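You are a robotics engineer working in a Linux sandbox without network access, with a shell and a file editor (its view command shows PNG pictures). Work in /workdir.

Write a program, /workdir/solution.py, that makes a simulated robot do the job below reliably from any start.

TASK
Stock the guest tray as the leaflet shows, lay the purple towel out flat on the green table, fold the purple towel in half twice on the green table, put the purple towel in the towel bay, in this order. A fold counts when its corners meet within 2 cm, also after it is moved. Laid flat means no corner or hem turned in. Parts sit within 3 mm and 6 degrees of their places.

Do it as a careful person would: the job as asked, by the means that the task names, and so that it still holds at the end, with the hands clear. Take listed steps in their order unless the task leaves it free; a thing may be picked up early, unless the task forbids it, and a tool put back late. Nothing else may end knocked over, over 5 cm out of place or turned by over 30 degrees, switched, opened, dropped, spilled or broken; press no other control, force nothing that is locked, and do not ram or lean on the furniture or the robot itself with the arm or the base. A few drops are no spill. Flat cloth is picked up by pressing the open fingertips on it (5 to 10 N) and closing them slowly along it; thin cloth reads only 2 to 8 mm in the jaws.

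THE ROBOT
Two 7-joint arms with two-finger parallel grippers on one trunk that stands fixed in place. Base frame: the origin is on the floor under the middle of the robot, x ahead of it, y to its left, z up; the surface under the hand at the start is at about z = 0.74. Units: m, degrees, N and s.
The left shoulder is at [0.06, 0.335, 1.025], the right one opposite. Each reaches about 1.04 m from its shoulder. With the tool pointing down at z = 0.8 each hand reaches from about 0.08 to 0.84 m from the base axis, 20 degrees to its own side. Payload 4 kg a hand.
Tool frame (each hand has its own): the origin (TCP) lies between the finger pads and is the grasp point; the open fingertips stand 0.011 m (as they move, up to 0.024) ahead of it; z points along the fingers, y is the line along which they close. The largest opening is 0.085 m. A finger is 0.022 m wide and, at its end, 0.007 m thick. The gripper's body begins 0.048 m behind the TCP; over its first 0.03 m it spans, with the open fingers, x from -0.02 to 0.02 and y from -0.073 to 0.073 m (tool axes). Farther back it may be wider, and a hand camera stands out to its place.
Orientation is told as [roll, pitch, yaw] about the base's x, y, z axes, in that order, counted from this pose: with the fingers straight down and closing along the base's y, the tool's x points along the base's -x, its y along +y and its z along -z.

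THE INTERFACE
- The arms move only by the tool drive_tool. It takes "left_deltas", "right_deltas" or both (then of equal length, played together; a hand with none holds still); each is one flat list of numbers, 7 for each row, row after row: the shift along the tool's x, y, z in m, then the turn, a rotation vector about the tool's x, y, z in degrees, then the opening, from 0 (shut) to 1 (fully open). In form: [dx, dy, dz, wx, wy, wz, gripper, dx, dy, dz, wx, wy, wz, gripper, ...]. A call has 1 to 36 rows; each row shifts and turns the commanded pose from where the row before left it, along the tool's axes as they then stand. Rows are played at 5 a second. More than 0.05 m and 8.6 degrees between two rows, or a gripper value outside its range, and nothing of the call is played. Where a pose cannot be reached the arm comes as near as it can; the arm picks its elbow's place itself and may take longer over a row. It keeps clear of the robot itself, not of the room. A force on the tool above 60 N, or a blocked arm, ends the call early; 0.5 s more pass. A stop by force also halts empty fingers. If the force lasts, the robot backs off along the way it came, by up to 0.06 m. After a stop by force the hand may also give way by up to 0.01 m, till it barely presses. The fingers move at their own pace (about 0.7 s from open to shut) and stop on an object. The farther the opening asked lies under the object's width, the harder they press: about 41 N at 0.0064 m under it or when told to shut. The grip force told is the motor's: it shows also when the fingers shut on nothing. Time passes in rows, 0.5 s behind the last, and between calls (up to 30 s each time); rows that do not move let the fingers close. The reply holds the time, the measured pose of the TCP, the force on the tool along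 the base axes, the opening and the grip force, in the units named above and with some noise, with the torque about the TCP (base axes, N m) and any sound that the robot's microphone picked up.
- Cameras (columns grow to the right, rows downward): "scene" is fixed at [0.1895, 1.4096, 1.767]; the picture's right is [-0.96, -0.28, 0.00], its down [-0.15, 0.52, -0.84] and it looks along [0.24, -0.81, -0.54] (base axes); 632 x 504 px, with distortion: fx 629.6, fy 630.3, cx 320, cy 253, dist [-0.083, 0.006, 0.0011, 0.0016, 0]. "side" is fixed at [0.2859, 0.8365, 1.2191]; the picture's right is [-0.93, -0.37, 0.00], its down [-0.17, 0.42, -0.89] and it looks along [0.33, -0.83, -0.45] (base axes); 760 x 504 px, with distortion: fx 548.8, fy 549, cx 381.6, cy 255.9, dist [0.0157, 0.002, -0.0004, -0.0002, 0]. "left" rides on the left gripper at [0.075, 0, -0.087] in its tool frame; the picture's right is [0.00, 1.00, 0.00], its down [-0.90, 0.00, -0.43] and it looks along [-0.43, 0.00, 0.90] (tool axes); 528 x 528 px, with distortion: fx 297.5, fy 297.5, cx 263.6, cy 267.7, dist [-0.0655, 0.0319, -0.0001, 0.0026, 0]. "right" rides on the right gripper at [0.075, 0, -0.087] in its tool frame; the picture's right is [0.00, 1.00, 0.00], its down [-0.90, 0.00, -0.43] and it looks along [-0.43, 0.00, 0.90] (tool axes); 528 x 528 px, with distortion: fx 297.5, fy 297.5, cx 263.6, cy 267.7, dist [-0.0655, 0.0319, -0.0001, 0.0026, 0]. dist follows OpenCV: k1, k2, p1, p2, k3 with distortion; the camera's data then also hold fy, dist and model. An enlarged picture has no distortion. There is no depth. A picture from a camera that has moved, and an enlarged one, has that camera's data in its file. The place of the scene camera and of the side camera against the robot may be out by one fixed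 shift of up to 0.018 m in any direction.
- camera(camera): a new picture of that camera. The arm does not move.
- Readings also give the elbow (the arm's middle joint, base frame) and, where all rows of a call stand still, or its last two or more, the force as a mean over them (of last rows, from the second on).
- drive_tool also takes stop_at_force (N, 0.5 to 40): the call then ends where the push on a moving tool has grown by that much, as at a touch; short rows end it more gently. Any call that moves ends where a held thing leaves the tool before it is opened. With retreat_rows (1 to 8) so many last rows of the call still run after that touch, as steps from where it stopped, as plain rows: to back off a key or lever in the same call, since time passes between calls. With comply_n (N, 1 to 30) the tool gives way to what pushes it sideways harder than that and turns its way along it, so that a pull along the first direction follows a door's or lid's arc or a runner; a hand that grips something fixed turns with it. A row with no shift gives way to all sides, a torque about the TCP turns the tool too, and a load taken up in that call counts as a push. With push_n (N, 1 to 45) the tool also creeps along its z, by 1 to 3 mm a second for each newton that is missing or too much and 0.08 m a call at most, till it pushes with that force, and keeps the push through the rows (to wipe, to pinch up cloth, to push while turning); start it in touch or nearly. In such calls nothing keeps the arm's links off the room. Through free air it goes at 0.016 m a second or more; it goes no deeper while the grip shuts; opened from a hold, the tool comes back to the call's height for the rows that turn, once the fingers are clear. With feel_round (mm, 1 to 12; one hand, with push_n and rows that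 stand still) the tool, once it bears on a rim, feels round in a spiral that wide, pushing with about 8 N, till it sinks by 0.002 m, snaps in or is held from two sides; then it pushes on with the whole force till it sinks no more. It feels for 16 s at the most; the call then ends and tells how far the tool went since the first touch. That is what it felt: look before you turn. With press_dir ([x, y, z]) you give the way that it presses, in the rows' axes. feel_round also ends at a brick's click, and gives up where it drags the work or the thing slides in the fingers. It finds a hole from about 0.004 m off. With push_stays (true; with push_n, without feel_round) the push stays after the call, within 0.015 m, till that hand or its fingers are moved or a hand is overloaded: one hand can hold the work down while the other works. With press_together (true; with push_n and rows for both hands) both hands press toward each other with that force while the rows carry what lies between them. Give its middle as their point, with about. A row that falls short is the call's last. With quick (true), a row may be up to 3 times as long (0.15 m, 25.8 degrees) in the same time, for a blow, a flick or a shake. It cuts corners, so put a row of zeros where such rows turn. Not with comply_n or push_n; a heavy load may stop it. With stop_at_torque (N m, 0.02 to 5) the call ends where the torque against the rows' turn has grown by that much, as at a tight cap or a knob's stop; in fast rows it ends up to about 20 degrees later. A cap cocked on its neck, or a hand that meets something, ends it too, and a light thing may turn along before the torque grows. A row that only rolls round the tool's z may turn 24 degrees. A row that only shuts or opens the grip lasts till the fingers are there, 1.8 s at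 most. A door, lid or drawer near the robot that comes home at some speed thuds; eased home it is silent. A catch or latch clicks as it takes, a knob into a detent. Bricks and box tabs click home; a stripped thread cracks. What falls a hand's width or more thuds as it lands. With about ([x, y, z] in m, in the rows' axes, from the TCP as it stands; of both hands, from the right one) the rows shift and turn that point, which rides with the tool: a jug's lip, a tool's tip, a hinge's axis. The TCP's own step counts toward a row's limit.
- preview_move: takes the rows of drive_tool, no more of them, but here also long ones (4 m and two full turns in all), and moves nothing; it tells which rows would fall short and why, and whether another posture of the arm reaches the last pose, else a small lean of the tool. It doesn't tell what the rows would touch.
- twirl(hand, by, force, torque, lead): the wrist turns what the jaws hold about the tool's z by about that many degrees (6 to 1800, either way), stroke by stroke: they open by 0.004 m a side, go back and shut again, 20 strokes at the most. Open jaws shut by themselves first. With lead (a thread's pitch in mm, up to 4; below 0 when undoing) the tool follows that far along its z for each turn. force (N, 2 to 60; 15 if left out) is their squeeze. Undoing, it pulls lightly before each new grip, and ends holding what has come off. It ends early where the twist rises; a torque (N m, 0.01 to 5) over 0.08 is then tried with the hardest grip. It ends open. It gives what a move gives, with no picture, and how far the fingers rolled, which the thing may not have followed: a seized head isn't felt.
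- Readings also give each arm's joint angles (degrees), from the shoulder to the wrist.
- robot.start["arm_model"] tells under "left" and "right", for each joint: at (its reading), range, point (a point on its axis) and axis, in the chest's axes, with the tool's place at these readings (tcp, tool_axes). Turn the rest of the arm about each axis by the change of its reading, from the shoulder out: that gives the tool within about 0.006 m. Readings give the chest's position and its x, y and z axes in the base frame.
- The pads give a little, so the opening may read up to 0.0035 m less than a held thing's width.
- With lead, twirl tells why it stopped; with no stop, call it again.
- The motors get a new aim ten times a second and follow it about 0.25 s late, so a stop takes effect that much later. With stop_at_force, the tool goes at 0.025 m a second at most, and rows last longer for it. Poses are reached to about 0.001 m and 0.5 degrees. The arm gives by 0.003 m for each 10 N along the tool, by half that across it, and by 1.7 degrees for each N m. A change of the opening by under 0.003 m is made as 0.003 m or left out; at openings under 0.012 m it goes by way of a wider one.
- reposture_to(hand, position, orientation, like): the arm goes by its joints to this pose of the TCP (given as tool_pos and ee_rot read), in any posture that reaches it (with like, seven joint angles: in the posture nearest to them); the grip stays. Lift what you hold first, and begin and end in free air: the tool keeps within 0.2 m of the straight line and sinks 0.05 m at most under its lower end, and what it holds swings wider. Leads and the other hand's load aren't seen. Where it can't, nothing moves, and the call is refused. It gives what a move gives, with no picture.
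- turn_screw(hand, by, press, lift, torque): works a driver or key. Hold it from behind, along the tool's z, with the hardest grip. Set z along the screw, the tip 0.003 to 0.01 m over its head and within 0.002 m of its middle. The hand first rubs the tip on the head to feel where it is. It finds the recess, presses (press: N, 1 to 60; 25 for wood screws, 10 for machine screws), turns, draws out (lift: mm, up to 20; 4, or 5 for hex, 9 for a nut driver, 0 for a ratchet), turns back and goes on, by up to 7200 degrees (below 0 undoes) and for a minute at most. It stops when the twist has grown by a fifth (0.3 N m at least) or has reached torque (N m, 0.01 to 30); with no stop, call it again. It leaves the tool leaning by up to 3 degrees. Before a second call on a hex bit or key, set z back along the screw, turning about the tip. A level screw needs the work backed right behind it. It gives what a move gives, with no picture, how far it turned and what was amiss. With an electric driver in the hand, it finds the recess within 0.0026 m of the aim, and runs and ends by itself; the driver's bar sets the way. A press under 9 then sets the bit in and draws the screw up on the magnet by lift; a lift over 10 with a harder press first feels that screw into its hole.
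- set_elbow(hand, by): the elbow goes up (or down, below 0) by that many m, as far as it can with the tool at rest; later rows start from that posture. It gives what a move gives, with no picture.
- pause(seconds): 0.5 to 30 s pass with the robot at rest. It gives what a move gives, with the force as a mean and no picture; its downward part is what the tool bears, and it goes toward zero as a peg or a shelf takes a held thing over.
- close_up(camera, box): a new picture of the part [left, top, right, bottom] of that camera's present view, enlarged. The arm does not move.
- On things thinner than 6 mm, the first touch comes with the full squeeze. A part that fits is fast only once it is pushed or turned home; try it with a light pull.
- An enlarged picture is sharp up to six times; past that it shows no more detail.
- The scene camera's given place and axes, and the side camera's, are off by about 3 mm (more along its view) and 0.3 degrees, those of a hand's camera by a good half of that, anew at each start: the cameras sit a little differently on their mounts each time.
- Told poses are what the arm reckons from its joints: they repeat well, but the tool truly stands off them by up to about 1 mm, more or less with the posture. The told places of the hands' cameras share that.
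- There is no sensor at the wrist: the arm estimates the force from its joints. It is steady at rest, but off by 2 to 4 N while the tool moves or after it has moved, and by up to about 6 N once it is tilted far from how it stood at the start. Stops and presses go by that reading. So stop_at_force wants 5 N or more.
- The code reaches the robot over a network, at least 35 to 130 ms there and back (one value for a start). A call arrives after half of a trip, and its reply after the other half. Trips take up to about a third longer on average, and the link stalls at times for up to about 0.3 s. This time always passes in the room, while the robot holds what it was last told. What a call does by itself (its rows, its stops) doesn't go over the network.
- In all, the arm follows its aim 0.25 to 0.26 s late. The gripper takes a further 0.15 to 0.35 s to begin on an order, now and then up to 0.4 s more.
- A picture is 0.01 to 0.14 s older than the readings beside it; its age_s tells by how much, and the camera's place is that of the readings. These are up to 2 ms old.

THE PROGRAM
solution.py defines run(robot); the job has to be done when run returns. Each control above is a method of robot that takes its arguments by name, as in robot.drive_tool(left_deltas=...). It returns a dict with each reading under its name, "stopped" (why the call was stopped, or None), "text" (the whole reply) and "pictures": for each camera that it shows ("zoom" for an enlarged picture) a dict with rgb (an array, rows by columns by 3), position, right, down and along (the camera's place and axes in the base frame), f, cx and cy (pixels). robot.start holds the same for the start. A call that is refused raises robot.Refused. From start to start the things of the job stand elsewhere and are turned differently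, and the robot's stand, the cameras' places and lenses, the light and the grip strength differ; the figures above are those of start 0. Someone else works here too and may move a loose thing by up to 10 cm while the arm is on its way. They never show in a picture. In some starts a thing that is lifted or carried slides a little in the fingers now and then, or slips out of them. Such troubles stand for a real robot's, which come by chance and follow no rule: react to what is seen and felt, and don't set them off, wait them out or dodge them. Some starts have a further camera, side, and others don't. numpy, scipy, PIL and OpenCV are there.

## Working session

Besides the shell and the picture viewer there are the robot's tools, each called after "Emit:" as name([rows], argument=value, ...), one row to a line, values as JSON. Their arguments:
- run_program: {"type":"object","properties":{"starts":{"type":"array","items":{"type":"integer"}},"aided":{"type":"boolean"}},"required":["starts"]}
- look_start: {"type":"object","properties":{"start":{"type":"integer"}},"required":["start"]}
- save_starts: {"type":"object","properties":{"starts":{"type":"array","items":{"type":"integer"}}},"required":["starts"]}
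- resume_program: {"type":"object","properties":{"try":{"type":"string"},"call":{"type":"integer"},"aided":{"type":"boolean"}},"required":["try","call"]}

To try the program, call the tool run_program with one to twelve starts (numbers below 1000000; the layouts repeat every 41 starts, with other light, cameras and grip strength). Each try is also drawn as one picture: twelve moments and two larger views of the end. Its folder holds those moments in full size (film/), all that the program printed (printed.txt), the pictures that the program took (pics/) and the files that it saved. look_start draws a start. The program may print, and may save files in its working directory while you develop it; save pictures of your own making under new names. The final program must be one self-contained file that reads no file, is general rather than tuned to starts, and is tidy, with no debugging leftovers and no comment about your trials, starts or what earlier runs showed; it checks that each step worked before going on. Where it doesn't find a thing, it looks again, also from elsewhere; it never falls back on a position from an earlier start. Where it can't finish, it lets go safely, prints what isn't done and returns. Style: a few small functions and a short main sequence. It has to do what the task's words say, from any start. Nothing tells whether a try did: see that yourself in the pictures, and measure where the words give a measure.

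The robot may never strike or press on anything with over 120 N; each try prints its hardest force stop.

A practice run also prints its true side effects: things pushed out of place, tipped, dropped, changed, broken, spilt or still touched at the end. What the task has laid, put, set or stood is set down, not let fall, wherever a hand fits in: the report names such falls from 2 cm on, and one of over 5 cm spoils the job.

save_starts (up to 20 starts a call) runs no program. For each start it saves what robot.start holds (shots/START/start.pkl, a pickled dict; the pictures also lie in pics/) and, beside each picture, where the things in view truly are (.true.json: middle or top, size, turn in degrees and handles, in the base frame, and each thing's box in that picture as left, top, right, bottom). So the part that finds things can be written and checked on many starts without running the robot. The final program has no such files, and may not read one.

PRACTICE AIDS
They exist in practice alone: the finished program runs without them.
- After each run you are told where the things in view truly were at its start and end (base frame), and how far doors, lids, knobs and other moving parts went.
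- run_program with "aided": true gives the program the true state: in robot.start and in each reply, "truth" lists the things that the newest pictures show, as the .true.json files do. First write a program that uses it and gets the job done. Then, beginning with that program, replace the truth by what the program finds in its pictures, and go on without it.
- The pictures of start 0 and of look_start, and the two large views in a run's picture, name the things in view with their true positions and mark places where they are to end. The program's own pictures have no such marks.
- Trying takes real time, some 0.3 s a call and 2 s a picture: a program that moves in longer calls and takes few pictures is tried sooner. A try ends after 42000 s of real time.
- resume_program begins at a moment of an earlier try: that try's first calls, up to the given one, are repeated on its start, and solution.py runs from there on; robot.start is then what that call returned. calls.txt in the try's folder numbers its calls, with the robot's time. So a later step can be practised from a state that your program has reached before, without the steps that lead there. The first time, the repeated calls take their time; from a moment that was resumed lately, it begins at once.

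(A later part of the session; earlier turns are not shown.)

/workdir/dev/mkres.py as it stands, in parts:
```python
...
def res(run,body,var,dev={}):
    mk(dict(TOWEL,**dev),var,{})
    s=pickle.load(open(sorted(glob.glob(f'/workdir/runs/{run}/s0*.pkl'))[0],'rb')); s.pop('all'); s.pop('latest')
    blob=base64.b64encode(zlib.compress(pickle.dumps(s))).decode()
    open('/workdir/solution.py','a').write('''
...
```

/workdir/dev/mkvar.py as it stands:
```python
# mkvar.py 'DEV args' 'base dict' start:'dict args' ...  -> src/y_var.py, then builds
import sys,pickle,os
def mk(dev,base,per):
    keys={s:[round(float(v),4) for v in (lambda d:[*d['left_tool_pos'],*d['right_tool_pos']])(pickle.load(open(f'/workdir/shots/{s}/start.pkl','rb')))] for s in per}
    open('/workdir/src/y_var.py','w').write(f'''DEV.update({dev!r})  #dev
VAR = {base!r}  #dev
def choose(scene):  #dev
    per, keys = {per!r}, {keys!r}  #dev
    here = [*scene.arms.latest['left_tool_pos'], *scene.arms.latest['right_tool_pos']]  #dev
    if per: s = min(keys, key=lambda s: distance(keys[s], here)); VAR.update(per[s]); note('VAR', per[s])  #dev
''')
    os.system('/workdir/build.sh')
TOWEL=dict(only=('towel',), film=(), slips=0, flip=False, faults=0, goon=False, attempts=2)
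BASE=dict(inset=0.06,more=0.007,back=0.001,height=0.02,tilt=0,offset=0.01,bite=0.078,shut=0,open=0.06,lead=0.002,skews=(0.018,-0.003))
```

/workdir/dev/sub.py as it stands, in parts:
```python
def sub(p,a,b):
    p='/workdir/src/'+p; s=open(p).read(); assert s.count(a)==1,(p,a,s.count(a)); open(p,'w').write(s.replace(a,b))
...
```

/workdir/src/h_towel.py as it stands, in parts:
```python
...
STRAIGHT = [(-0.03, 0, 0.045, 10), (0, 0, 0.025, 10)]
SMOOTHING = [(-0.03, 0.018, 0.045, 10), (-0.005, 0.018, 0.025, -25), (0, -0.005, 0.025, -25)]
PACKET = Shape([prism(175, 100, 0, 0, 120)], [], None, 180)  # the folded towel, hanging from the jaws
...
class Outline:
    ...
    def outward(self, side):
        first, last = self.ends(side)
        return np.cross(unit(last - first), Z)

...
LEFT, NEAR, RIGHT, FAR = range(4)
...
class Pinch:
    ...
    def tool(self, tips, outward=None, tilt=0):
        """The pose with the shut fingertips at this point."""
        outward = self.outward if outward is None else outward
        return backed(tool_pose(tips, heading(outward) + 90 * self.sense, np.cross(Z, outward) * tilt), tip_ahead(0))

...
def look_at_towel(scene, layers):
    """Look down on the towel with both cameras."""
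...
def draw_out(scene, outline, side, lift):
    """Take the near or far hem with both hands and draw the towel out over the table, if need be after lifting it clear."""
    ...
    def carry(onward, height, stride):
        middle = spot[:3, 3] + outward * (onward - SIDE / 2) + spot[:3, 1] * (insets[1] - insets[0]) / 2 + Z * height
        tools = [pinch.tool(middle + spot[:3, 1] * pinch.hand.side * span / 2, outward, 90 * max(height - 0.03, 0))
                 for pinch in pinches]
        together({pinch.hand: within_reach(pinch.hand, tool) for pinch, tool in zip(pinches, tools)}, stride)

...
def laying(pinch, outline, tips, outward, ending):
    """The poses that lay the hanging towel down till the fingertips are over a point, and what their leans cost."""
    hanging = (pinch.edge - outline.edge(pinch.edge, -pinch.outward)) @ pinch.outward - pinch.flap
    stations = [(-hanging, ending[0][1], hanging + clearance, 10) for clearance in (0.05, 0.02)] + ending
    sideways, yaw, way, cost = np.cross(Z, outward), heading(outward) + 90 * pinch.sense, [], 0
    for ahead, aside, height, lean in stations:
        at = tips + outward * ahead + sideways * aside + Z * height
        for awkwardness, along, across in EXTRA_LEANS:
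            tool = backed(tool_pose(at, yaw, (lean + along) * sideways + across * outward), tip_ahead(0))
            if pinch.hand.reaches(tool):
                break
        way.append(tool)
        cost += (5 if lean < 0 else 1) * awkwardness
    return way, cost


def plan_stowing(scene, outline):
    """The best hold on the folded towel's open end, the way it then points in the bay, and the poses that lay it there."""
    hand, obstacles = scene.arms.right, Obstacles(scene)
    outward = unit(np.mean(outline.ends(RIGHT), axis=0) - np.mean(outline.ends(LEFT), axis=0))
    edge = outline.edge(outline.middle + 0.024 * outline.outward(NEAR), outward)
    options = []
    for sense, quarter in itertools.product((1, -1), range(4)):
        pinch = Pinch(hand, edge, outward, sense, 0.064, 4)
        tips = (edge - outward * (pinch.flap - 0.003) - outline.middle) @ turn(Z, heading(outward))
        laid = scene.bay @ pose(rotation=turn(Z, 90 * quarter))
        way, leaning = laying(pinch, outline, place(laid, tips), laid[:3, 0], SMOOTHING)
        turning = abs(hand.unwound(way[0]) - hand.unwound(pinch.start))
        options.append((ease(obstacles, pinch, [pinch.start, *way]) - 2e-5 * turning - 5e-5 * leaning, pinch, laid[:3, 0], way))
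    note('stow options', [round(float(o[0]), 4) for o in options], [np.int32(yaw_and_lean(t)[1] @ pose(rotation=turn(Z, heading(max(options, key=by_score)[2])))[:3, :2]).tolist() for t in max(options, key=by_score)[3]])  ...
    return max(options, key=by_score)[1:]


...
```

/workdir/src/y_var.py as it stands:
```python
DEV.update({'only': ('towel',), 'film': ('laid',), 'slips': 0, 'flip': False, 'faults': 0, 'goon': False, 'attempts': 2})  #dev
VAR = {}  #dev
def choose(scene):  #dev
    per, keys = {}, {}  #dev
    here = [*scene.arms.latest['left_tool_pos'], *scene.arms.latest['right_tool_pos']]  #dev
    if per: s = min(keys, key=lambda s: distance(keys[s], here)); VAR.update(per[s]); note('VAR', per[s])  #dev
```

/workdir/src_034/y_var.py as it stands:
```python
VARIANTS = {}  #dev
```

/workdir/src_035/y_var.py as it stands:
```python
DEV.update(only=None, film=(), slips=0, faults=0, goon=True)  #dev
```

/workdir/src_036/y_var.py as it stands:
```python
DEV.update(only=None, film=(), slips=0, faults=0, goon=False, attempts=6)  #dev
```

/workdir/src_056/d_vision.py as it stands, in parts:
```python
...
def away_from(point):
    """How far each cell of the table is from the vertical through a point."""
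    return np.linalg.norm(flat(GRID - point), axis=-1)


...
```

```bash
cd /workdir && cat src/a_geometry.py src/b_motion.py
```

```text
"""Stock the guest tray, then flatten, fold and stow the towel.

The left hand fetches each part to a free spot of the table, and the right hand seats it in the
tray. Everything is located by fitting shape models to the pictures of the hand cameras.
Units are metres, degrees and newtons; poses are 4 x 4 matrices in the base frame.
"""
import copy
import itertools
from contextlib import suppress
from dataclasses import dataclass, replace
from functools import cached_property, lru_cache
from operator import itemgetter

import cv2
import numpy as np
from scipy import ndimage
from scipy.spatial.transform import Rotation

X, Y, Z = np.eye(3)
TABLE = 0.74
JAWS = 0.085
DOWN = np.diag([-1.0, 1.0, -1.0])


class Trouble(Exception):
    """A step did not work out; the scene has to be looked at again."""


# ---------------------------------------------------------------- geometry

def unit(v):
    return v / np.maximum(np.linalg.norm(v, axis=-1, keepdims=True), 1e-12)


def flat(v):
    return np.asarray(v, float) * (1, 1, 0)


def distance(a, b):
    return float(np.linalg.norm(np.asarray(a) - b))


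def heading(v):
    return np.degrees(np.arctan2(v[1], v[0]))


def nearest_turn(angle, to):
    """The same direction as this angle, within half a turn of another."""
    return to + (angle - to + 180) % 360 - 180


def angle_between(a, b):
    return np.degrees(np.arccos(np.clip(unit(a) @ unit(b), -1, 1)))


def turn(axis, degrees=1.0):
    return Rotation.from_rotvec(np.asarray(axis, float) * degrees, degrees=True).as_matrix()


def rotvec(rotation):
    return Rotation.from_matrix(rotation).as_rotvec(degrees=True)


def pose(position=(0, 0, 0), rotation=np.eye(3)):
    result = np.eye(4)
    result[:3, :3], result[:3, 3] = rotation, position
    return result


def place(frame, points):
    return np.asarray(points) @ frame[:3, :3].T + frame[:3, 3]


def moved(frame, shift):
    return pose(shift) @ frame


def inverse(frame):
    return np.linalg.inv(frame)


def swing(start, end):
    """The shortest rotation, as a vector in degrees, that takes one direction to another."""
    return unit(np.cross(start, end)) * angle_between(start, end)


def tilt_of(frame):
    return angle_between(frame[:3, 2], Z)


def lies(frame):
    return abs(frame[2, 2]) < 0.5


def levelled(rotation):
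    """The nearest rotation that has one of its axes upright."""
    axis = rotation[:, abs(rotation[2]).argmax()]
    return turn(swing(axis, Z * np.sign(axis[2]))) @ rotation


def tool_pose(position, yaw, lean=(0, 0, 0)):
    return pose(position, turn(lean) @ turn(Z, yaw) @ DOWN)


def yaw_and_lean(tool):
    lean = swing(-Z, tool[:3, 2])
    return heading(turn(lean).T @ tool[:3, :3] @ -X), lean


# ---------------------------------------------------------------- moving the arms

UPPER_ARM, FOREARM, WRIST_TO_TOOL = 0.421, 0.314, 0.3095


def tip_ahead(width):
    """How far the fingertips stand ahead of the tool point at this opening."""
    return 0.024 - 0.013 * (width / JAWS) ** 2


class Hand:
    """One arm: the pose that it was last sent to, and the rows that wait to be played."""

    def __init__(self, arms, name, side):
        self.arms, self.name, self.side = arms, name, side
        self.shoulder = np.array([0.06, 0.335 * side, 1.025])
        self.opening = min(self.reading('width'), JAWS)
        self.load = self.held = None  # the part in the jaws, and its pose in the tool's frame
        self.resume()

    @property
    def other(self):
        return self.arms.hands[self.side > 0]

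    def reading(self, what):
        return self.arms.latest[f'{self.name}_{what}']

    def measured(self):
        rotation = Rotation.from_euler('xyz', self.reading('ee_rot'), degrees=True).as_matrix()
        return pose(self.reading('tool_pos'), rotation @ DOWN)

    def holds(self):
        return self.reading('grip_force') > 5 and self.reading('width') > self.opening + 0.001

    def resume(self):
        """Carry on from where the arm really is."""
        self.rows, self.aim = [], self.measured()
        self.yaw = self.unwound(self.aim, self.reading('joint angles')[6])

    def wrist_and_elbow(self, tool):
        """Where they are from the shoulder at this pose, with the elbow up."""
        arm = tool[:3, 3] - WRIST_TO_TOOL * tool[:3, 2] - self.shoulder
        along = min((arm @ arm + UPPER_ARM ** 2 - FOREARM ** 2) / (2 * np.linalg.norm(arm)), UPPER_ARM)
        return arm, unit(arm) * along + unit(Z - unit(arm) * unit(arm)[2]) * np.sqrt(UPPER_ARM ** 2 - along ** 2)

    def posture(self, tool):
        """Bearing, span, wrist bend, forearm roll and wrist winding at this pose, with the elbow up."""
        arm, elbow = self.wrist_and_elbow(tool)
        hinge = np.cross(tool[:3, 2], arm - elbow) @ tool[:3, :3]
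        winding = nearest_turn(self.side * (90 - heading(hinge)), 15)
        roll = angle_between(tool[:3, :3] @ hinge, np.cross(arm, Z))
        return heading(arm), np.linalg.norm(arm), angle_between(arm - elbow, tool[:3, 2]), roll, winding

    def unwound(self, tool, winding=15):
        """The yaw of a pose, counted so that the wrist is wound about this much there."""
        bearing, *_, exact = self.posture(tool)
        return nearest_turn(yaw_and_lean(tool)[0], bearing + 180 - self.side * nearest_turn(exact, winding))

    def reaches(self, tool):
        _, span, bend, roll, winding = self.posture(tool)
        return 0.275 < span < 0.72 and 18 < bend < 110 and roll < 85 and -158 < winding < 178

    def path(self, start, yaw, goal, stride, rows=1):
        """Evenly spaced poses from start (at this unwound yaw) to goal, and the yaw at the end."""
        end = self.unwound(goal)
        if abs(nearest_turn(end, yaw) - yaw) < 5:
            end = nearest_turn(end, yaw)
        lean, last_lean = yaw_and_lean(start)[1], yaw_and_lean(goal)[1]
        turning = np.hypot(end - yaw, distance(lean, last_lean)) * 1.06
        count = int(max(rows, np.ceil(distance(start[:3, 3], goal[:3, 3]) / stride), np.ceil(turning / 8)))
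        return [tool_pose(start[:3, 3] + (goal[:3, 3] - start[:3, 3]) * t, yaw + (end - yaw) * t,
                          lean + (last_lean - lean) * t) for t in np.arange(1, count + 1) / count], end

    def step(self, goal, opening=None):
        """Queue one row."""
        change = inverse(self.aim) @ goal
        self.opening = self.opening if opening is None else float(np.clip(opening, 0, JAWS))
        self.rows.append([*change[:3, 3], *rotvec(change[:3, :3]), self.opening / JAWS])
        self.aim = goal

    def go(self, goal, opening=None, stride=0.045, rows=1):
        """Queue a straight move."""
        poses, self.yaw = self.path(self.aim, self.yaw, goal, stride, rows)
        for each in poses:
            self.step(each, opening)
        return self

    def shift(self, by, opening=None, stride=0.045):
        return self.go(moved(self.aim, by), opening, stride)

    def grip(self, opening):
        self.step(self.aim, opening)
        self.play()

    def reposture(self, tool):
        """Go to a pose by the joints, ending with the elbow up."""
        bearing, _, bend, _, winding = self.posture(tool)
        angles = Rotation.from_matrix(tool[:3, :3] @ DOWN).as_euler('xyz', degrees=True)
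        self.arms.call('reposture_to', hand=self.name, position=tool[:3, 3].tolist(), orientation=angles.tolist(),
                       like=[-float(bearing), 20, 0, 80, 0, float(bend), float(winding)])
        self.resume()

    def play(self, **options):
        return self.arms.play(**options)

    def arrive(self):
        """Run the queued rows, and raise the elbow again if it has sunk on the way."""
        self.play()
        sunk = self.shoulder[2] + self.wrist_and_elbow(self.aim)[1][2] - self.reading('elbow')[2]
        if sunk > 0.035:
            note('elbow', self.name, round(sunk, 3), self.reading('joint angles'))  #dev
            with suppress(Trouble):
                self.arms.call('set_elbow', hand=self.name, by=float(sunk))
            self.resume()
            note('   ->', self.reading('joint angles'))  #dev


class Arms:
    """Plays the queued rows of both hands together and keeps the newest readings."""

    def __init__(self, robot):
        self.robot, self.latest = robot, robot.start
        self.left, self.right = self.hands = Hand(self, 'left', 1), Hand(self, 'right', -1)

    def call(self, control, **arguments):
        try:
            reply = getattr(self.robot, control)(**arguments)
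        except self.robot.Refused as refusal:
            for hand in self.hands:
                hand.resume()
            raise Trouble(f'{control} was refused: {refusal}') from refusal
        self.latest = reply if 'left_tool_pos' in reply else self.latest
        return reply

    def play(self, **options):
        """Run the queued rows. With options the tool may feel its way; tells why it stopped."""
        inject(self, options)  #dev
        movers = [hand for hand in self.hands if hand.rows]
        stopped = None
        while not stopped and any(hand.rows for hand in movers):
            count = min(36, max(len(hand.rows) for hand in movers))
            deltas = {}
            for hand in movers:
                rows = (hand.rows + [[0] * 6 + [hand.opening / JAWS]] * count)[:count]
                deltas[f'{hand.name}_deltas'] = [float(value) for row in rows for value in row]
                hand.rows = hand.rows[count:]
            stopped = self.call('drive_tool', **deltas, **options)['stopped']
        for hand in movers:
            error = inverse(hand.aim) @ hand.measured()
            if not options and (np.linalg.norm(error[:3, 3]) > 0.012 or np.linalg.norm(rotvec(error[:3, :3])) > 5):
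                stopped = stopped or f'the {hand.name} hand fell short'
            hand.resume()
        if stopped and 'force on the tool changed' not in stopped and 'feel_round' not in options: note('stopped:', stopped, [l for l in self.latest['text'].split('\n') if 'reach' in l])  #dev
        if stopped and not options:
            raise Trouble(stopped)
        return stopped
```

```bash
cd /workdir && cat src/y_trial.py dev/e60.py; cat runs/061_start14/log.txt; tail -30 runs/060_start14/log.txt; cat dev/tx.py
```

```text
def true_corners():  #dev
    return mm([t for t in DEV.get('truth') or [] if t['name'] == 'purple towel' and 'own_corners' in t][0]['own_corners'])  #dev
def trial(scene):  #dev
    hand = scene.arms.right; plan = VAR.pop('plan')  #dev
    for name in plan:  #dev
        V = dict(VAR, **VAR['kinds'][name])  #dev
        outline = look_at_towel(scene, 4); before = true_corners()  #dev
        if not outline.measures(SIDE / 2, SIDE / 2, 0.07): return  #dev
        outward = right = unit(np.mean(outline.ends(RIGHT), axis=0) - np.mean(outline.ends(LEFT), axis=0))  #dev
        edge = outline.edge(outline.middle + V['offset'] * outline.outward(NEAR), outward); obstacles = Obstacles(scene)  #dev
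        pinch = max([Pinch(hand, edge, outward, sense, V['bite'], 4) for sense in (1, -1)], key=lambda p: ease(obstacles, p, [p.start]))  #dev
        park(scene, hand.other)  #dev
        take(scene, [pinch]); pinched = true_corners(); width = hand.reading('width')  #dev
        tips = pinch.edge - pinch.outward * pinch.flap  #dev
        for tool in laying(pinch, outline, tips, outward, STRAIGHT)[0][::-1]: hand.go(tool, stride=0.018)  #dev
        hand.shift(0.04 * Z); hand.play()  #dev
        goal = tips + outward * (0.003 - V['land'] / 2) + np.cross(Z, outward) * 0.005  #dev
        way = laying(pinch, outline, goal, outward, [(a + V['land'] * k, *b) for k, a, *b in V['ending']])[0]  #dev
        hand.go(way[0]).play()  #dev
        for i, tool in enumerate(way[1:]):  #dev
            hand.go(tool, stride=0.015)  #dev
            if V.get('film'): hand.play(); DEV['film'] = True; tnote('s%d%s' % (i, name)); DEV['film'] = ()  #dev
        hand.play(); laid = true_corners()  #dev
        let_go(scene, [hand], ((0.032 - hand.reading('width') / 2) * outward + 0.005 * Z, 0.06))  #dev
        note('REP', repr((name, np.round(right[:2], 3).tolist(), before, pinched, laid, true_corners(), round(width, 4))), '#', mm(goal + V['land'] * outward), mm(tips))  #dev
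    look_at_towel(scene, 4)  #dev
    if VAR.get('stop'): raise Trouble('trial over')  #dev
from mkvar import *
E=[(0,-0.03,0.018,0.045,10),(1,-0.005,0.018,0.025,-25),(1,0,-0.005,0.025,-25)]
A=[(0,-0.055,0.018,0.095,10),(1,-0.025,0.018,0.06,10),(1,-0.005,0.018,0.025,-25),(1,0,-0.005,0.025,-25)]
kinds=dict(b=dict(),d=dict(land=0.025),a=dict(land=0.01,ending=A),o=dict(land=0.015,offset=0.036,bite=0.06))
P={0:'bdao',5:'daob',2:'aobd',21:'obda',14:'dbao',38:'adob',32:'oadb'}
mk(dict(TOWEL,attempts=1),dict(offset=0.024,bite=0.064,land=0,ending=E,kinds=kinds,stop=True),{s:dict(plan=list(p+p[0]),film=s in(0,5)) for s,p in P.items()})
[3 114 252] TOWEL look [[678, 214], [401, 182], [401, -133], [717, -98]] [278 314 318 315] 0.0934
[3 114 252]    true [[676, 215, 743], [405, 180, 744], [399, -133, 743], [714, -98, 744]] 0.97 0.775
[3 114 253] flat spot 0.034 [552.  24. 740.] yaw 0.0 tilt 0.0
[6 122 273] TOWEL pinched [('left', 0.0073, 'G15.8', [1.7, 1.4, 6.7], array([0.6375, 0.1887, 0.7681]), np.float64(0.0452), [19.9, 58.0, 15.4, 66.3, -16.4, 62.1, 80.2]), ('right', 0.0069, 'G14.6', [1.8, 1.4, 7.1], array([ 0.6715, -0.0834,  0.7696]), np.float64(0.0448), [19.2, 67.8, -6.7, 42.4, 5.0, 74.6, 73.8])]
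[6 122 273]    true [[635, 208, 745], [405, 180, 743], [400, -134, 743], [674, -102, 750]] 0.89 0.774
[8 128 302] stopped: the left hand fell short []
[34 86 248]    true [[676, 217, 743], [404, 181, 743], [400, -132, 743], [715, -95, 744]] 0.97 0.774
[37 88 253] TOWEL look [[677, 216], [398, 182], [402, -133], [718, -96]] [280 315 317 314] 0.0937
[37 88 253]    true [[676, 217, 743], [404, 181, 743], [400, -132, 743], [715, -95, 744]] 0.97 0.774
[37 88 253] flat spot 0.034 [552.  24. 740.] yaw 0.0 tilt 0.0
[40 96 279] TOWEL pinched [('left', 0.005, 'G36.4', [-4.3, 0.6, 6.6], array([0.4438, 0.1624, 0.7663]), np.float64(0.0459), [32.0, 37.7, 9.8, 117.2, -11.1, 20.9, 75.1]), ('right', 0.0043, 'G35.4', [-1.6, 1.0, 8.3], array([ 0.4438, -0.1123,  0.7676]), np.float64(0.047), [29.5, 39.2, -2.5, 112.0, 10.3, 24.6, 50.1])]
[40 96 279]    true [[674, 217, 743], [444, 177, 745], [444, -129, 746], [714, -95, 744]] 0.87 0.779
[42 106 339] TOWEL laid 
[42 106 339]    true [[676, 215, 743], [443, 175, 756], [442, -130, 755], [714, -98, 744]] 0.87 0.788
[43 110 353] TOWEL let go 
[43 110 353]    true [[676, 215, 743], [405, 180, 744], [399, -133, 743], [714, -98, 744]] 0.97 0.775
[46 112 357] TOWEL look [[677, 214], [401, 181], [400, -133], [718, -99]] [277 314 319 315] 0.0936
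[46 112 357]    true [[676, 215, 743], [405, 180, 744], [399, -133, 743], [714, -98, 744]] 0.97 0.775
[46 112 358] flat spot 0.034 [552.  24. 740.] yaw 0.0 tilt 0.0
[49 120 385] TOWEL pinched [('left', 0.005, 'G35.6', [-2.9, -0.3, 6.3], array([0.4461, 0.1602, 0.7665]), np.float64(0.0462), [32.6, 38.0, 10.7, 116.5, -12.7, 21.7, 77.3]), ('right', 0.0043, 'G36.1', [-2.7, 1.1, 6.5], array([ 0.4433, -0.1119,  0.7675]), np.float64(0.0474), [29.8, 39.3, -2.1, 111.8, 9.5, 24.9, 50.2])]
[49 120 385]    true [[675, 215, 743], [447, 176, 746], [443, -130, 749], [713, -98, 744]] 0.87 0.78
[51 131 452] TOWEL laid 
[51 131 452]    true [[676, 212, 743], [443, 178, 754], [441, -132, 758], [713, -101, 744]] 0.87 0.787
[52 136 473] TOWEL let go 
[52 136 473]    true [[676, 212, 743], [404, 179, 744], [397, -134, 743], [713, -100, 744]] 0.97 0.775
[55 138 477] TOWEL look [[677, 212], [400, 180], [398, -134], [716, -102]] [279 314 319 316] 0.094
[55 138 477]    true [[676, 212, 743], [404, 179, 744], [397, -134, 743], [713, -100, 744]] 0.97 0.775
[55 138 477] flat spot 0.034 [552.  24. 740.] yaw 0.0 tilt 0.0
[58 146 503] TOWEL pinched [('left', 0.0073, 'G17.2', [-2.6, 0.7, 7.3], array([0.444 , 0.159 , 0.7661]), np.float64(0.0452), [33.4, 38.0, 11.3, 116.5, -13.0, 22.0, 77.5]), ('right', 0.0043, 'G36.3', [-2.3, 1.5, 8.2], array([ 0.44  , -0.1143,  0.7673]), np.float64(0.0463), [30.3, 39.0, -1.4, 112.8, 8.8, 24.1, 50.4])]
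[58 146 503]    true [[676, 212, 743], [445, 175, 745], [440, -132, 749], [712, -101, 744]] 0.88 0.778
[60 156 560] TOWEL laid 
[60 156 560]    true [[678, 213, 743], [443, 178, 756], [442, -131, 758], [714, -101, 743]] 0.88 0.788
[61 160 574] TOWEL let go 
[61 160 574]    true [[678, 213, 743], [405, 180, 743], [398, -133, 743], [714, -101, 743]] 0.98 0.774
[61 160 574] Trouble: Trouble('the towel does not lie flat')
[67 171 585] end
# towel experiments, one line a try. Offsets in mm (toward near edge, toward open end) from corner C
import sys,re,glob,numpy as np
def events(d):
    T=open(d+'/log.txt').read(); L=T.split('\n'); ev=[]
    for a,b in zip(L,L[1:]):
        m=re.search(r'\[(\d+) .*TOWEL (\w+)',a)
        if m and 'true' in b: ev.append((m.group(2),np.array(eval(re.search(r'true (\[\[.*\]\])',b).group(1)),float),a,int(m.group(1))))
    return T,ev
def rel(q,o,ref=None): return (q[:,:2]-(q[2,:2] if ref is None else ref))@np.array([[o[1],-o[0]],o]).T
def worst(q):
    D=np.linalg.norm(q[:,None]-q[None],axis=-1); return max(D[0,1],D[2,3],D[0,3],D[1,2]),D.max()
s=lambda q,k=(0,1,3):' '.join('%3d,%3d'%tuple(np.round(q[i])) for i in k)
def one(d):
    T,ev=events(d); r=dict(name=d.split('/')[-1].replace('_start','_'),var=(re.findall(r'VAR (.*)',T) or [''])[0].replace("'",'').replace(': ','=').replace('0.0','.0'),draws=sum(e[0]=='laid' for e in ev),trouble=len(re.findall('Trouble:',T)))
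    m=re.findall(r'AIM (\[\[.*\]\]) (\w)\w* (\S+)',T); t=[i for i,e in enumerate(ev) if e[0]=='turned']
    if m and len(t)>1:
        p=np.array(eval(m[-1][0]),float)[:,:2]; o=(p[1]-p[0])/np.linalg.norm(p[1]-p[0]); i=t[-1]; c0=ev[i-2][1]
        r.update(hand=m[-1][1]+m[-1][2],strip=np.vstack([rel(c0,o,c0[1,:2])[:1],rel(c0,o)[3:]]),w=re.findall(r"', ([0-9.]+)",ev[i-1][2])[0])
        mid=(p[2]+p[3]+o*45)/2; r['aim']=rel(np.array([c0[1,:2]-2*o*((c0[1,:2]-mid)@o)+(p[3]-p[2])-o*((p[3]-p[2])@o)]),o,c0[2,:2])[0]
        r['fold']=rel(ev[i+1][1],o); r['z']=ev[i+1][1][:,2]-740
    m=re.findall(r'outward \[(.*)\]',T); st=[e for e in ev if e[0]=='stowed']
    if m and st: r['bay']=rel(st[-1][1],np.array(list(map(float,m[-1].split())))[:2]); r['zb']=st[-1][1][:,2]-745
    return r
def load(runs): return [one(d) for run in runs for d in sorted(glob.glob(f'/workdir/runs/{run}_start*'))]
if __name__=='__main__':
    for r in load(sys.argv[1:]):
        print(r['name'].ljust(7),'d%d T%d'%(r['draws'],r['trouble']),end=' ')
        if 'fold' in r: print(r['hand'].ljust(3),'AB,DC',s(r['strip'],(0,1)),'| aim',s([r['aim']],(0,)),'| ABD',s(r['fold']),'zB%3d'%r['z'][1],'[%2d %2d]'%worst(r['fold']),end=' ')
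        if 'bay' in r: print('| bay',s(r['bay']),'zB%3d'%r['zb'][1],'[%2d %2d]'%worst(r['bay']),end=' ')
        print(r['var'])
```

```bash
cd /workdir && ls runs/060_start14 runs/061_start14 && cat dev/ts.py && head -30 runs/060_start14/log.txt
```

```text
runs/060_start14:
calls.txt
film
film.png
log.txt
pics
printed.txt
s014.pkl
solution.py
t017_look.jpg
t028_look.jpg
t037_look.jpg
t046_look.jpg
t055_look.jpg
w017.pkl
w028.pkl
w037.pkl
w046.pkl
w055.pkl

runs/061_start14:
calls.txt
film
film.png
log.txt
pics
printed.txt
solution.py
t003_look.jpg
w003.pkl
# sheet of towel dev pictures: python3 dev/ts.py cols files...
import sys; sys.path.insert(0,'/workdir/dev')
from common import *
ims=[]
for f in sys.argv[2:]:
    im=cv2.imread(f)[...,::-1]; s=min(1,300/im.shape[1],260/im.shape[0]); im=np.ascontiguousarray(cv2.resize(im,None,fx=s,fy=s,interpolation=cv2.INTER_AREA))
    cv2.putText(im,f.split('start')[1][:-4],(3,14),0,0.5,(255,0,0),2); ims.append(im)
sheet(ims,int(sys.argv[1]),'/workdir/view/a.png')
[0 0 0] VAR {'plan': ['d', 'b', 'a', 'o', 'd'], 'film': False}
[14 28 46] update tray 0.9 [ 658.4 -419.8  740. ] yaw -7.0 tilt 0.1
[14 28 49] update board 0.71 [556.9 374.6 738.5] yaw 85.6 tilt 0.1
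[14 28 50] update cup 0.77 [595.2 428.6 745.3] yaw 3.8 tilt 1.5
[14 28 51] update lid 0.82 [506.3 433.4 748.9] yaw -5.6 tilt 1.3
[14 28 52] update toothbrush box 0.82 [682.  440.8 747.2] yaw 83.3 tilt 0.0
[14 28 54] update toothbrush box 0.81 [677.4 380.9 747.5] yaw 86.3 tilt 0.2
[14 28 55] update soap dish 0.87 [412.4 344.5 745.8] yaw 8.1 tilt 7.9
[14 28 56] update soap 0.94 [516.6 332.9 748.2] yaw 85.9 tilt 7.9
[14 28 57] update shampoo 0.83 [423.  466.8 746.8] yaw -0.3 tilt 0.7
[14 28 57] update body wash 0.76 [597.  311.8 748.6] yaw -0.6 tilt 0.2
[17 43 74] TOWEL look [[761, 193], [519, 250], [505, -40], [700, -106]] [248 290 205 305] 0.0597
[17 43 74]    true [[759, 194, 743], [515, 253, 744], [505, -39, 743], [700, -99, 758]] 0.63 0.783
[17 43 74] flat spot 0.034 [552.  24. 740.] yaw 0.0 tilt 0.0
[20 51 102] TOWEL pinched [('left', 0.004, 'G35.9', [-3.3, 3.4, 8.1], array([0.5666, 0.1868, 0.7675]), np.float64(0.0439), [22.5, 45.9, 9.9, 94.9, -10.2, 35.5, 85.1]), ('right', 0.0059, 'G11.6', [-2.4, 1.1, 5.7], array([ 0.5479, -0.0247,  0.7673]), np.float64(0.0424), [33.2, 50.6, -0.6, 83.1, 5.1, 42.2, 49.9])]
[20 51 102]    true [[759, 194, 743], [534, 239, 752], [547, -41, 744], [700, -100, 758]] 0.57 0.78
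[21 55 125] TOWEL laid 
[21 55 125]    true [[703, 207, 743], [438, 177, 743], [442, -128, 754], [728, -103, 744]] 0.92 0.773
[22 59 135] TOWEL let go 
[22 59 135]    true [[703, 207, 743], [430, 179, 745], [417, -131, 743], [728, -103, 744]] 0.95 0.776
[28 63 143] TOWEL look [[704, 206], [422, 177], [417, -136], [730, -104]] [283 312 314 311] 0.092
[28 63 143]    true [[703, 207, 743], [430, 179, 745], [417, -131, 743], [728, -103, 744]] 0.95 0.776
[28 63 143] flat spot 0.034 [552.  24. 740.] yaw 0.0 tilt 0.0
[31 71 169] TOWEL pinched [('left', 0.005, 'G36.0', [-2.5, 0.3, 5.9], array([0.4692, 0.156 , 0.7665]), np.float64(0.047), [30.7, 39.4, 9.4, 112.1, -10.0, 24.3, 76.5]), ('right', 0.0069, 'G17.2', [-3.2, 0.9, 5.2], array([ 0.4599, -0.1154,  0.7672]), np.float64(0.0465), [27.4, 40.3, -3.2, 109.1, 9.5, 26.8, 51.1])]
[31 71 169]    true [[702, 207, 743], [470, 173, 745], [458, -130, 750], [728, -103, 744]] 0.87 0.778
[33 82 232] TOWEL laid 
[33 82 232]    true [[676, 217, 743], [443, 179, 756], [441, -129, 760], [715, -95, 744]] 0.87 0.788
[34 86 248] TOWEL let go 
[34 86 248]    true [[676, 217, 743], [404, 181, 743], [400, -132, 743], [715, -95, 744]] 0.97 0.774
[37 88 253] TOWEL look [[677, 216], [398, 182], [402, -133], [718, -96]] [280 315 317 314] 0.0937
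```

```bash
cd /workdir && python3 dev/ts.py 5 runs/060_start14/t0*.jpg && sed -n '/^def draw_out/,/^def turn_over/p' src_056/h_towel.py
```

```text
def draw_out(scene, outline, lift):
    """Take the near hem with both hands and draw the towel out over the table, if need be after lifting it clear."""
    spot, insets = flat_spot(scene), (0.02, 0.02) if lift else (0.06, 0.016)
    pinches = hem_pinches(scene, outline, NEAR, insets, BITE if lift else 0.047)
    take(scene, pinches)
    span = min(distance(pinches[0].edge, pinches[1].edge) + 0.01, SIDE - sum(insets) - 0.004)
    hanging = SIDE - BITE

    def carry(back, height, stride):
        tips = [(SIDE / 2 - back, (insets[1] - insets[0] + span * hand.side) / 2, height) for hand in scene.arms.hands]
        together({pinch.hand: within_reach(pinch.hand, pinch.tool(place(spot, tip), -spot[:3, 0], 90 * max(height - 0.03, 0)))
                  for pinch, tip in zip(pinches, tips)}, stride)

    together({pinch.hand: moved(pinch.hand.aim, 0.02 * Z) for pinch in pinches}, 0.01)
    if lift:
        carry(SIDE / 2 - place(inverse(spot), outline.middle)[0], hanging + 0.03, 0.025)
        carry(-0.015, hanging + 0.03, 0.025)
        carry(-0.015, hanging + 0.01, 0.025)
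        carry(hanging - 0.025, 0.03, 0.02)
    carry(hanging, 0.03, 0.012)
    carry(hanging, 0.015, 0.012)
    scene.arms.play()
    tnote('laid')  #dev
    let_go(scene, scene.arms.hands, (0 * Z, 0.05))


def lay_flat(scene):
    """Draw the towel out till it lies flat, and tell its outline."""
    for attempt in range(5):
        outline = look_at_towel(scene, 1)
        if outline.measures(SIDE, SIDE, 0.018):
            return outline
        draw_out(scene, outline, lift=attempt > 0)
    raise Trouble('the towel does not lie flat')


def turn_over(scene, pinches, targets, height):
```

View /workdir/view/a.png

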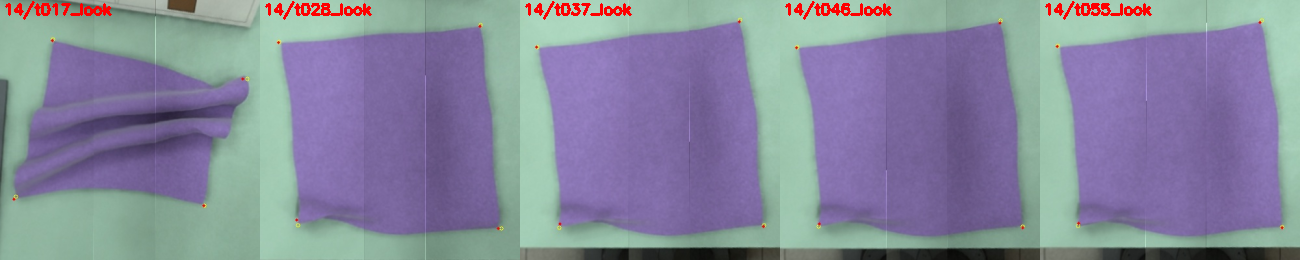

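```bash
cd /workdir && sed -n '/^def within_reach/,/^def [a-z]*(/p' src/f_planning.py | head -30; tail -12 runs/061_start14/solution.py | cut -c1-300 | tail -4; cat dev/sub.py
```

```text
def within_reach(hand, tool):
    """The pose, drawn in toward the shoulder if the arm is too short for it."""
    while hand.posture(tool)[1] > 0.73:
        tool = moved(tool, 0.003 * unit(flat(hand.shoulder - backed(tool, WRIST_TO_TOOL)[:3, 3])))
    return tool


def keeps_its_side(hand, tool):
    ends = place(tool, [0 * Z, -WRIST_TO_TOOL * Z])
    return (hand.side * (ends[:, 1] - PARKING[hand.other.name][1])).min() > APART


def park(scene, hand):
    sc.towel=away_from(np.array([0.54,0.035,0.74]))<0.15
    for side in (FAR,FAR,NEAR,FAR):
        outline=look_at_towel(sc,1); draw_out(sc,outline,side,True)
    look_at_towel(sc,1)
def sub(p,a,b):
    p='/workdir/src/'+p; s=open(p).read(); assert s.count(a)==1,(p,a,s.count(a)); open(p,'w').write(s.replace(a,b))
def func(p,name,new):
    """replace a top-level def (or method when name is indented)"""
    import re
    p='/workdir/src/'+p; s=open(p).read(); ind=len(name)-len(name.lstrip())
    m=re.search(r'^%sdef %s\(.*\n(?:(?:%s.*|\s*)\n)*'%(' '*ind,name.strip(),' '*(ind+1)),s+'\n',re.M); assert m,(p,name)
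    body=m.group(0); tail=body[len(body.rstrip('\n')):]
    open(p,'w').write((s[:m.start()]+(new.strip('\n')+tail if new.strip() else '')+s[m.end():]).rstrip('\n')+'\n')
```

```bash
cd /workdir && grep -n "BAY\b" src/*.py | head; sed -n '/^TRAY\|^WALL\|^BAY/,+6p' src/c_shapes.py | head -50; cd dev && python3 - <<'E'
from sub import *
sub('h_towel.py','''        tools = [pinch.tool(middle + spot[:3, 1] * pinch.hand.side * span / 2, outward, 90 * max(height - 0.03, 0))
                 for pinch in pinches]
''','''        lean = -90 * max(height - 0.03, 0) * np.sign(outward[0])
        tools = [pinch.tool(middle + spot[:3, 1] * pinch.hand.side * span / 2, outward, lean) for pinch in pinches]
''')
sub('h_towel.py','SMOOTHING = [(-0.03, 0.018, 0.045, 10),','SMOOTHING = [(-0.055, 0.018, 0.045, 10),')
sub('h_towel.py','''    stations = [(-hanging, ending[0][1], hanging + clearance, 10) for clearance in (0.05, 0.02)] + ending
''','''    ahead, aside, *_ = ending[0]
    stations = [(ahead + 0.03 - hanging, aside, hanging + clearance, 10) for clearance in (0.05, 0.02)] + ending
''')
sub('h_towel.py','(pinch.flap - 0.003)','(pinch.flap - 0.015)')
from mkres import *
body='''sc.towel=away_from(np.array([0.54,0.035,0.74]))<0.15
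    for side in (FAR,NEAR,FAR):
        outline=look_at_towel(sc,1); draw_out(sc,outline,side,True)
    look_at_towel(sc,1)'''
res('060_start14',body,{},dict(film=('laid',)))
E
```

```text
src/c_shapes.py:86:CUP_HOLE, DISH_RECESS, BAY = (-62, 135), (-58, 66), (0, -70)
src/c_shapes.py:89:             [ring(57.6, TRAY_TOP, CUP_HOLE), loop(75.6, 51.6, 0, TRAY_TOP, DISH_RECESS), loop(198, 198, 0, TRAY_TOP, BAY)]
src/e_scene.py:142:        return self.tray.frame @ pose(np.array([*BAY, 5]) / 1000)
src/h_towel.py:366:    sight_tray(scene, view, BAY)
TRAY_TOP = 26
CUP_HOLE, DISH_RECESS, BAY = (-62, 135), (-58, 66), (0, -70)
BOX_SLOTS, BOTTLE_HOLES = [(12, 142), (72, 142)], [(14, 66), (76, 66)]
TRAY = Shape([prism(210, 350, 0.5, 0, TRAY_TOP)],
             [ring(57.6, TRAY_TOP, CUP_HOLE), loop(75.6, 51.6, 0, TRAY_TOP, DISH_RECESS), loop(198, 198, 0, TRAY_TOP, BAY)]
             + [loop(25.6, 19.6, 0, TRAY_TOP, at) for at in BOX_SLOTS]
             + [ring(31.5, TRAY_TOP, at) for at in BOTTLE_HOLES], ((15, 44), (0.33, 0.85), (0.15, 1.1)), 360,
2134 solution.py
```

Emit:
resume_program(try="060_start14", call=46, aided=true)

```text
start 14: the program ran to its end; ended at 190 s after 34 calls; force stops 0; side effects: none; picture: runs/062_start14/film.png
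truly, at the start (base frame, m): guest tray middle [0.658, -0.42, 0.753], turned -7.0 degrees; green rinsing cup middle [0.596, 0.429, 0.784], turned -94.0 degrees; green cup lid middle [0.506, 0.435, 0.761], turned -94.0 degrees; shampoo bottle middle [0.423, 0.468, 0.79], turned -126.0 degrees; body wash bottle middle [0.597, 0.313, 0.79], turned -94.0 degrees; white soap dish middle [0.412, 0.344, 0.756], turned -172.0 degrees; yellow soap bar middle [0.518, 0.334, 0.759], turned -94.0 degrees; toothbrush box middle [0.682, 0.442, 0.827], turned -94.0 degrees; toothbrush box middle [0.677, 0.382, 0.827], turned -94.0 degrees; purple towel middle [0.626, 0.077, 0.754], its own corners [[0.759, 0.194, 0.743], [0.515, 0.253, 0.744], [0.505, -0.039, 0.743], [0.7, -0.099, 0.758]], 63% lying open; green table top [0.77, 0.05, 0.74], turned -90.0 degrees; towel bay top [0.649, -0.489, 0.745], turned -7.0 degrees; grey parts board middle [0.557, 0.376, 0.753], turned -94.0 degrees
truly, at the end (base frame, m): guest tray middle [0.658, -0.42, 0.753], turned -7.0 degrees; green rinsing cup middle [0.596, 0.429, 0.784], turned -94.0 degrees; green cup lid middle [0.506, 0.435, 0.761], turned -94.0 degrees; shampoo bottle middle [0.423, 0.468, 0.79], turned -126.0 degrees; body wash bottle middle [0.597, 0.313, 0.79], turned -94.0 degrees; white soap dish middle [0.412, 0.344, 0.756], turned -172.0 degrees; yellow soap bar middle [0.518, 0.334, 0.759], turned -94.0 degrees; toothbrush box middle [0.682, 0.442, 0.827], turned -94.0 degrees; toothbrush box middle [0.677, 0.382, 0.827], turned -94.0 degrees; purple towel middle [0.541, 0.017, 0.743], its own corners [[0.704, 0.179, 0.745], [0.389, 0.181, 0.743], [0.384, -0.142, 0.743], [0.701, -0.13, 0.743]], 100% lying open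; green table top [0.77, 0.05, 0.74], turned -90.0 degrees; towel bay top [0.649, -0.489, 0.745], turned -7.0 degrees; grey parts board middle [0.557, 0.376, 0.753], turned -94.0 degrees; leaflet middle [0.906, 0.082, 0.873], turned -98.0 degrees
truly, parts that move: brown carton back bottom flap turns from 90 (shut) to 0 (open) degrees: 0 at the start, 0 to 0 on the way, 0 at the end; brown carton front bottom flap turns from 90 (shut) to 0 (open) degrees: 0 at the start, 0 to 0 on the way, 0 at the end
```

```bash
cd /workdir && cat runs/062_start14/log.txt | cut -c1-200; python3 dev/ts.py 4 runs/062_start14/t0*.jpg
```

```text
[3 114 4] TOWEL look [[677, 215], [400, 182], [400, -132], [717, -99]] [278 313 318 316] 0.0936
[3 114 4]    true [[676, 215, 743], [405, 180, 744], [399, -133, 743], [714, -98, 744]] 0.97 0.775
[3 114 4] flat spot 0.034 [552.  24. 740.] yaw 0.0 tilt 0.0
[6 122 26] TOWEL pinched [('left', 0.0073, 'G18.9', [3.5, 1.2, 5.8], array([0.6372, 0.1894, 0.7679]), np.float64(0.0451), [19.8, 57.9, 15.4, 66.5, -16.6, 62.0, 80.2]), ('right', 0.0063, 'G14.9', [2.2,
[6 122 26]    true [[635, 208, 745], [405, 180, 743], [400, -134, 743], [674, -102, 749]] 0.89 0.774
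[9 133 72] TOWEL laid 
[9 133 72]    true [[663, 179, 746], [387, 183, 743], [385, -139, 743], [660, -132, 756]] 0.94 0.772
[10 137 83] TOWEL let go 
[10 137 83]    true [[702, 183, 744], [387, 183, 743], [385, -139, 743], [703, -129, 743]] 1.0 0.748
[13 139 87] TOWEL look [[703, 181], [390, 183], [386, -137], [705, -131]] [313 320 318 311] 0.0977
[13 139 87]    true [[702, 183, 744], [387, 183, 743], [385, -139, 743], [703, -129, 743]] 1.0 0.748
[13 139 87] flat spot 0.034 [552.  24. 740.] yaw 0.0 tilt 0.0
[16 148 105] TOWEL pinched [('left', 0.0076, 'G15.7', [-2.7, 0.0, 7.3], array([0.4334, 0.1611, 0.7663]), np.float64(0.0465), [32.5, 37.1, 9.5, 118.8, -11.0, 19.8, 75.9]), ('right', 0.0043, 'G35.9', [-
[16 148 105]    true [[702, 183, 744], [435, 176, 743], [428, -135, 745], [701, -132, 743]] 0.9 0.767
[19 158 143] TOWEL laid 
[19 158 143]    true [[717, 191, 745], [443, 176, 753], [442, -131, 754], [717, -130, 743]] 0.93 0.775
[20 162 152] TOWEL let go 
[20 162 152]    true [[717, 191, 745], [397, 182, 743], [399, -133, 743], [717, -130, 743]] 1.0 0.748
[23 164 156] TOWEL look [[718, 189], [400, 182], [400, -134], [719, -132]] [317 315 319 320] 0.0979
[23 164 156]    true [[717, 191, 745], [397, 182, 743], [399, -133, 743], [717, -130, 743]] 1.0 0.748
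[23 164 156] flat spot 0.034 [552.  24. 740.] yaw 0.0 tilt 0.0
[26 173 175] TOWEL pinched [('left', 0.0069, 'G15.9', [2.4, 1.7, 6.9], array([0.6759, 0.1694, 0.7695]), np.float64(0.0438), [19.2, 63.4, 14.0, 52.8, -14.6, 69.4, 83.2]), ('right', 0.0063, 'G13.5', [2.
[26 173 175]    true [[675, 188, 758], [403, 185, 743], [400, -134, 743], [675, -127, 749]] 0.92 0.764
[29 184 226] TOWEL laid 
[29 184 226]    true [[660, 179, 758], [390, 181, 743], [384, -142, 743], [658, -131, 754]] 0.93 0.771
[30 188 238] TOWEL let go 
[30 188 238]    true [[704, 179, 745], [389, 181, 743], [384, -142, 743], [701, -130, 743]] 1.0 0.751
[33 190 242] TOWEL look [[704, 176], [391, 182], [385, -142], [703, -132]] [312 323 318 307] 0.0969
[33 190 242]    true [[704, 179, 745], [389, 181, 743], [384, -142, 743], [701, -130, 743]] 1.0 0.751
```

View /workdir/view/a.png

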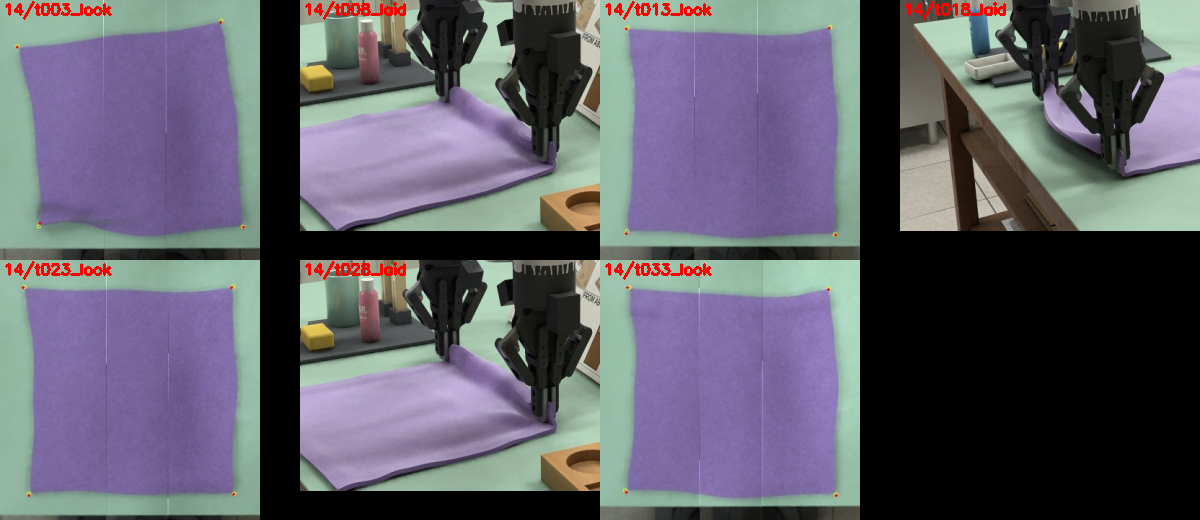

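```bash
cd /workdir && rm -rf src_062 && cp -r src src_062 && cd dev && python3 -c "
from mkvar import *; mk(dict(TOWEL, attempts=2), {}, {})"
```

```text
2134 solution.py
```

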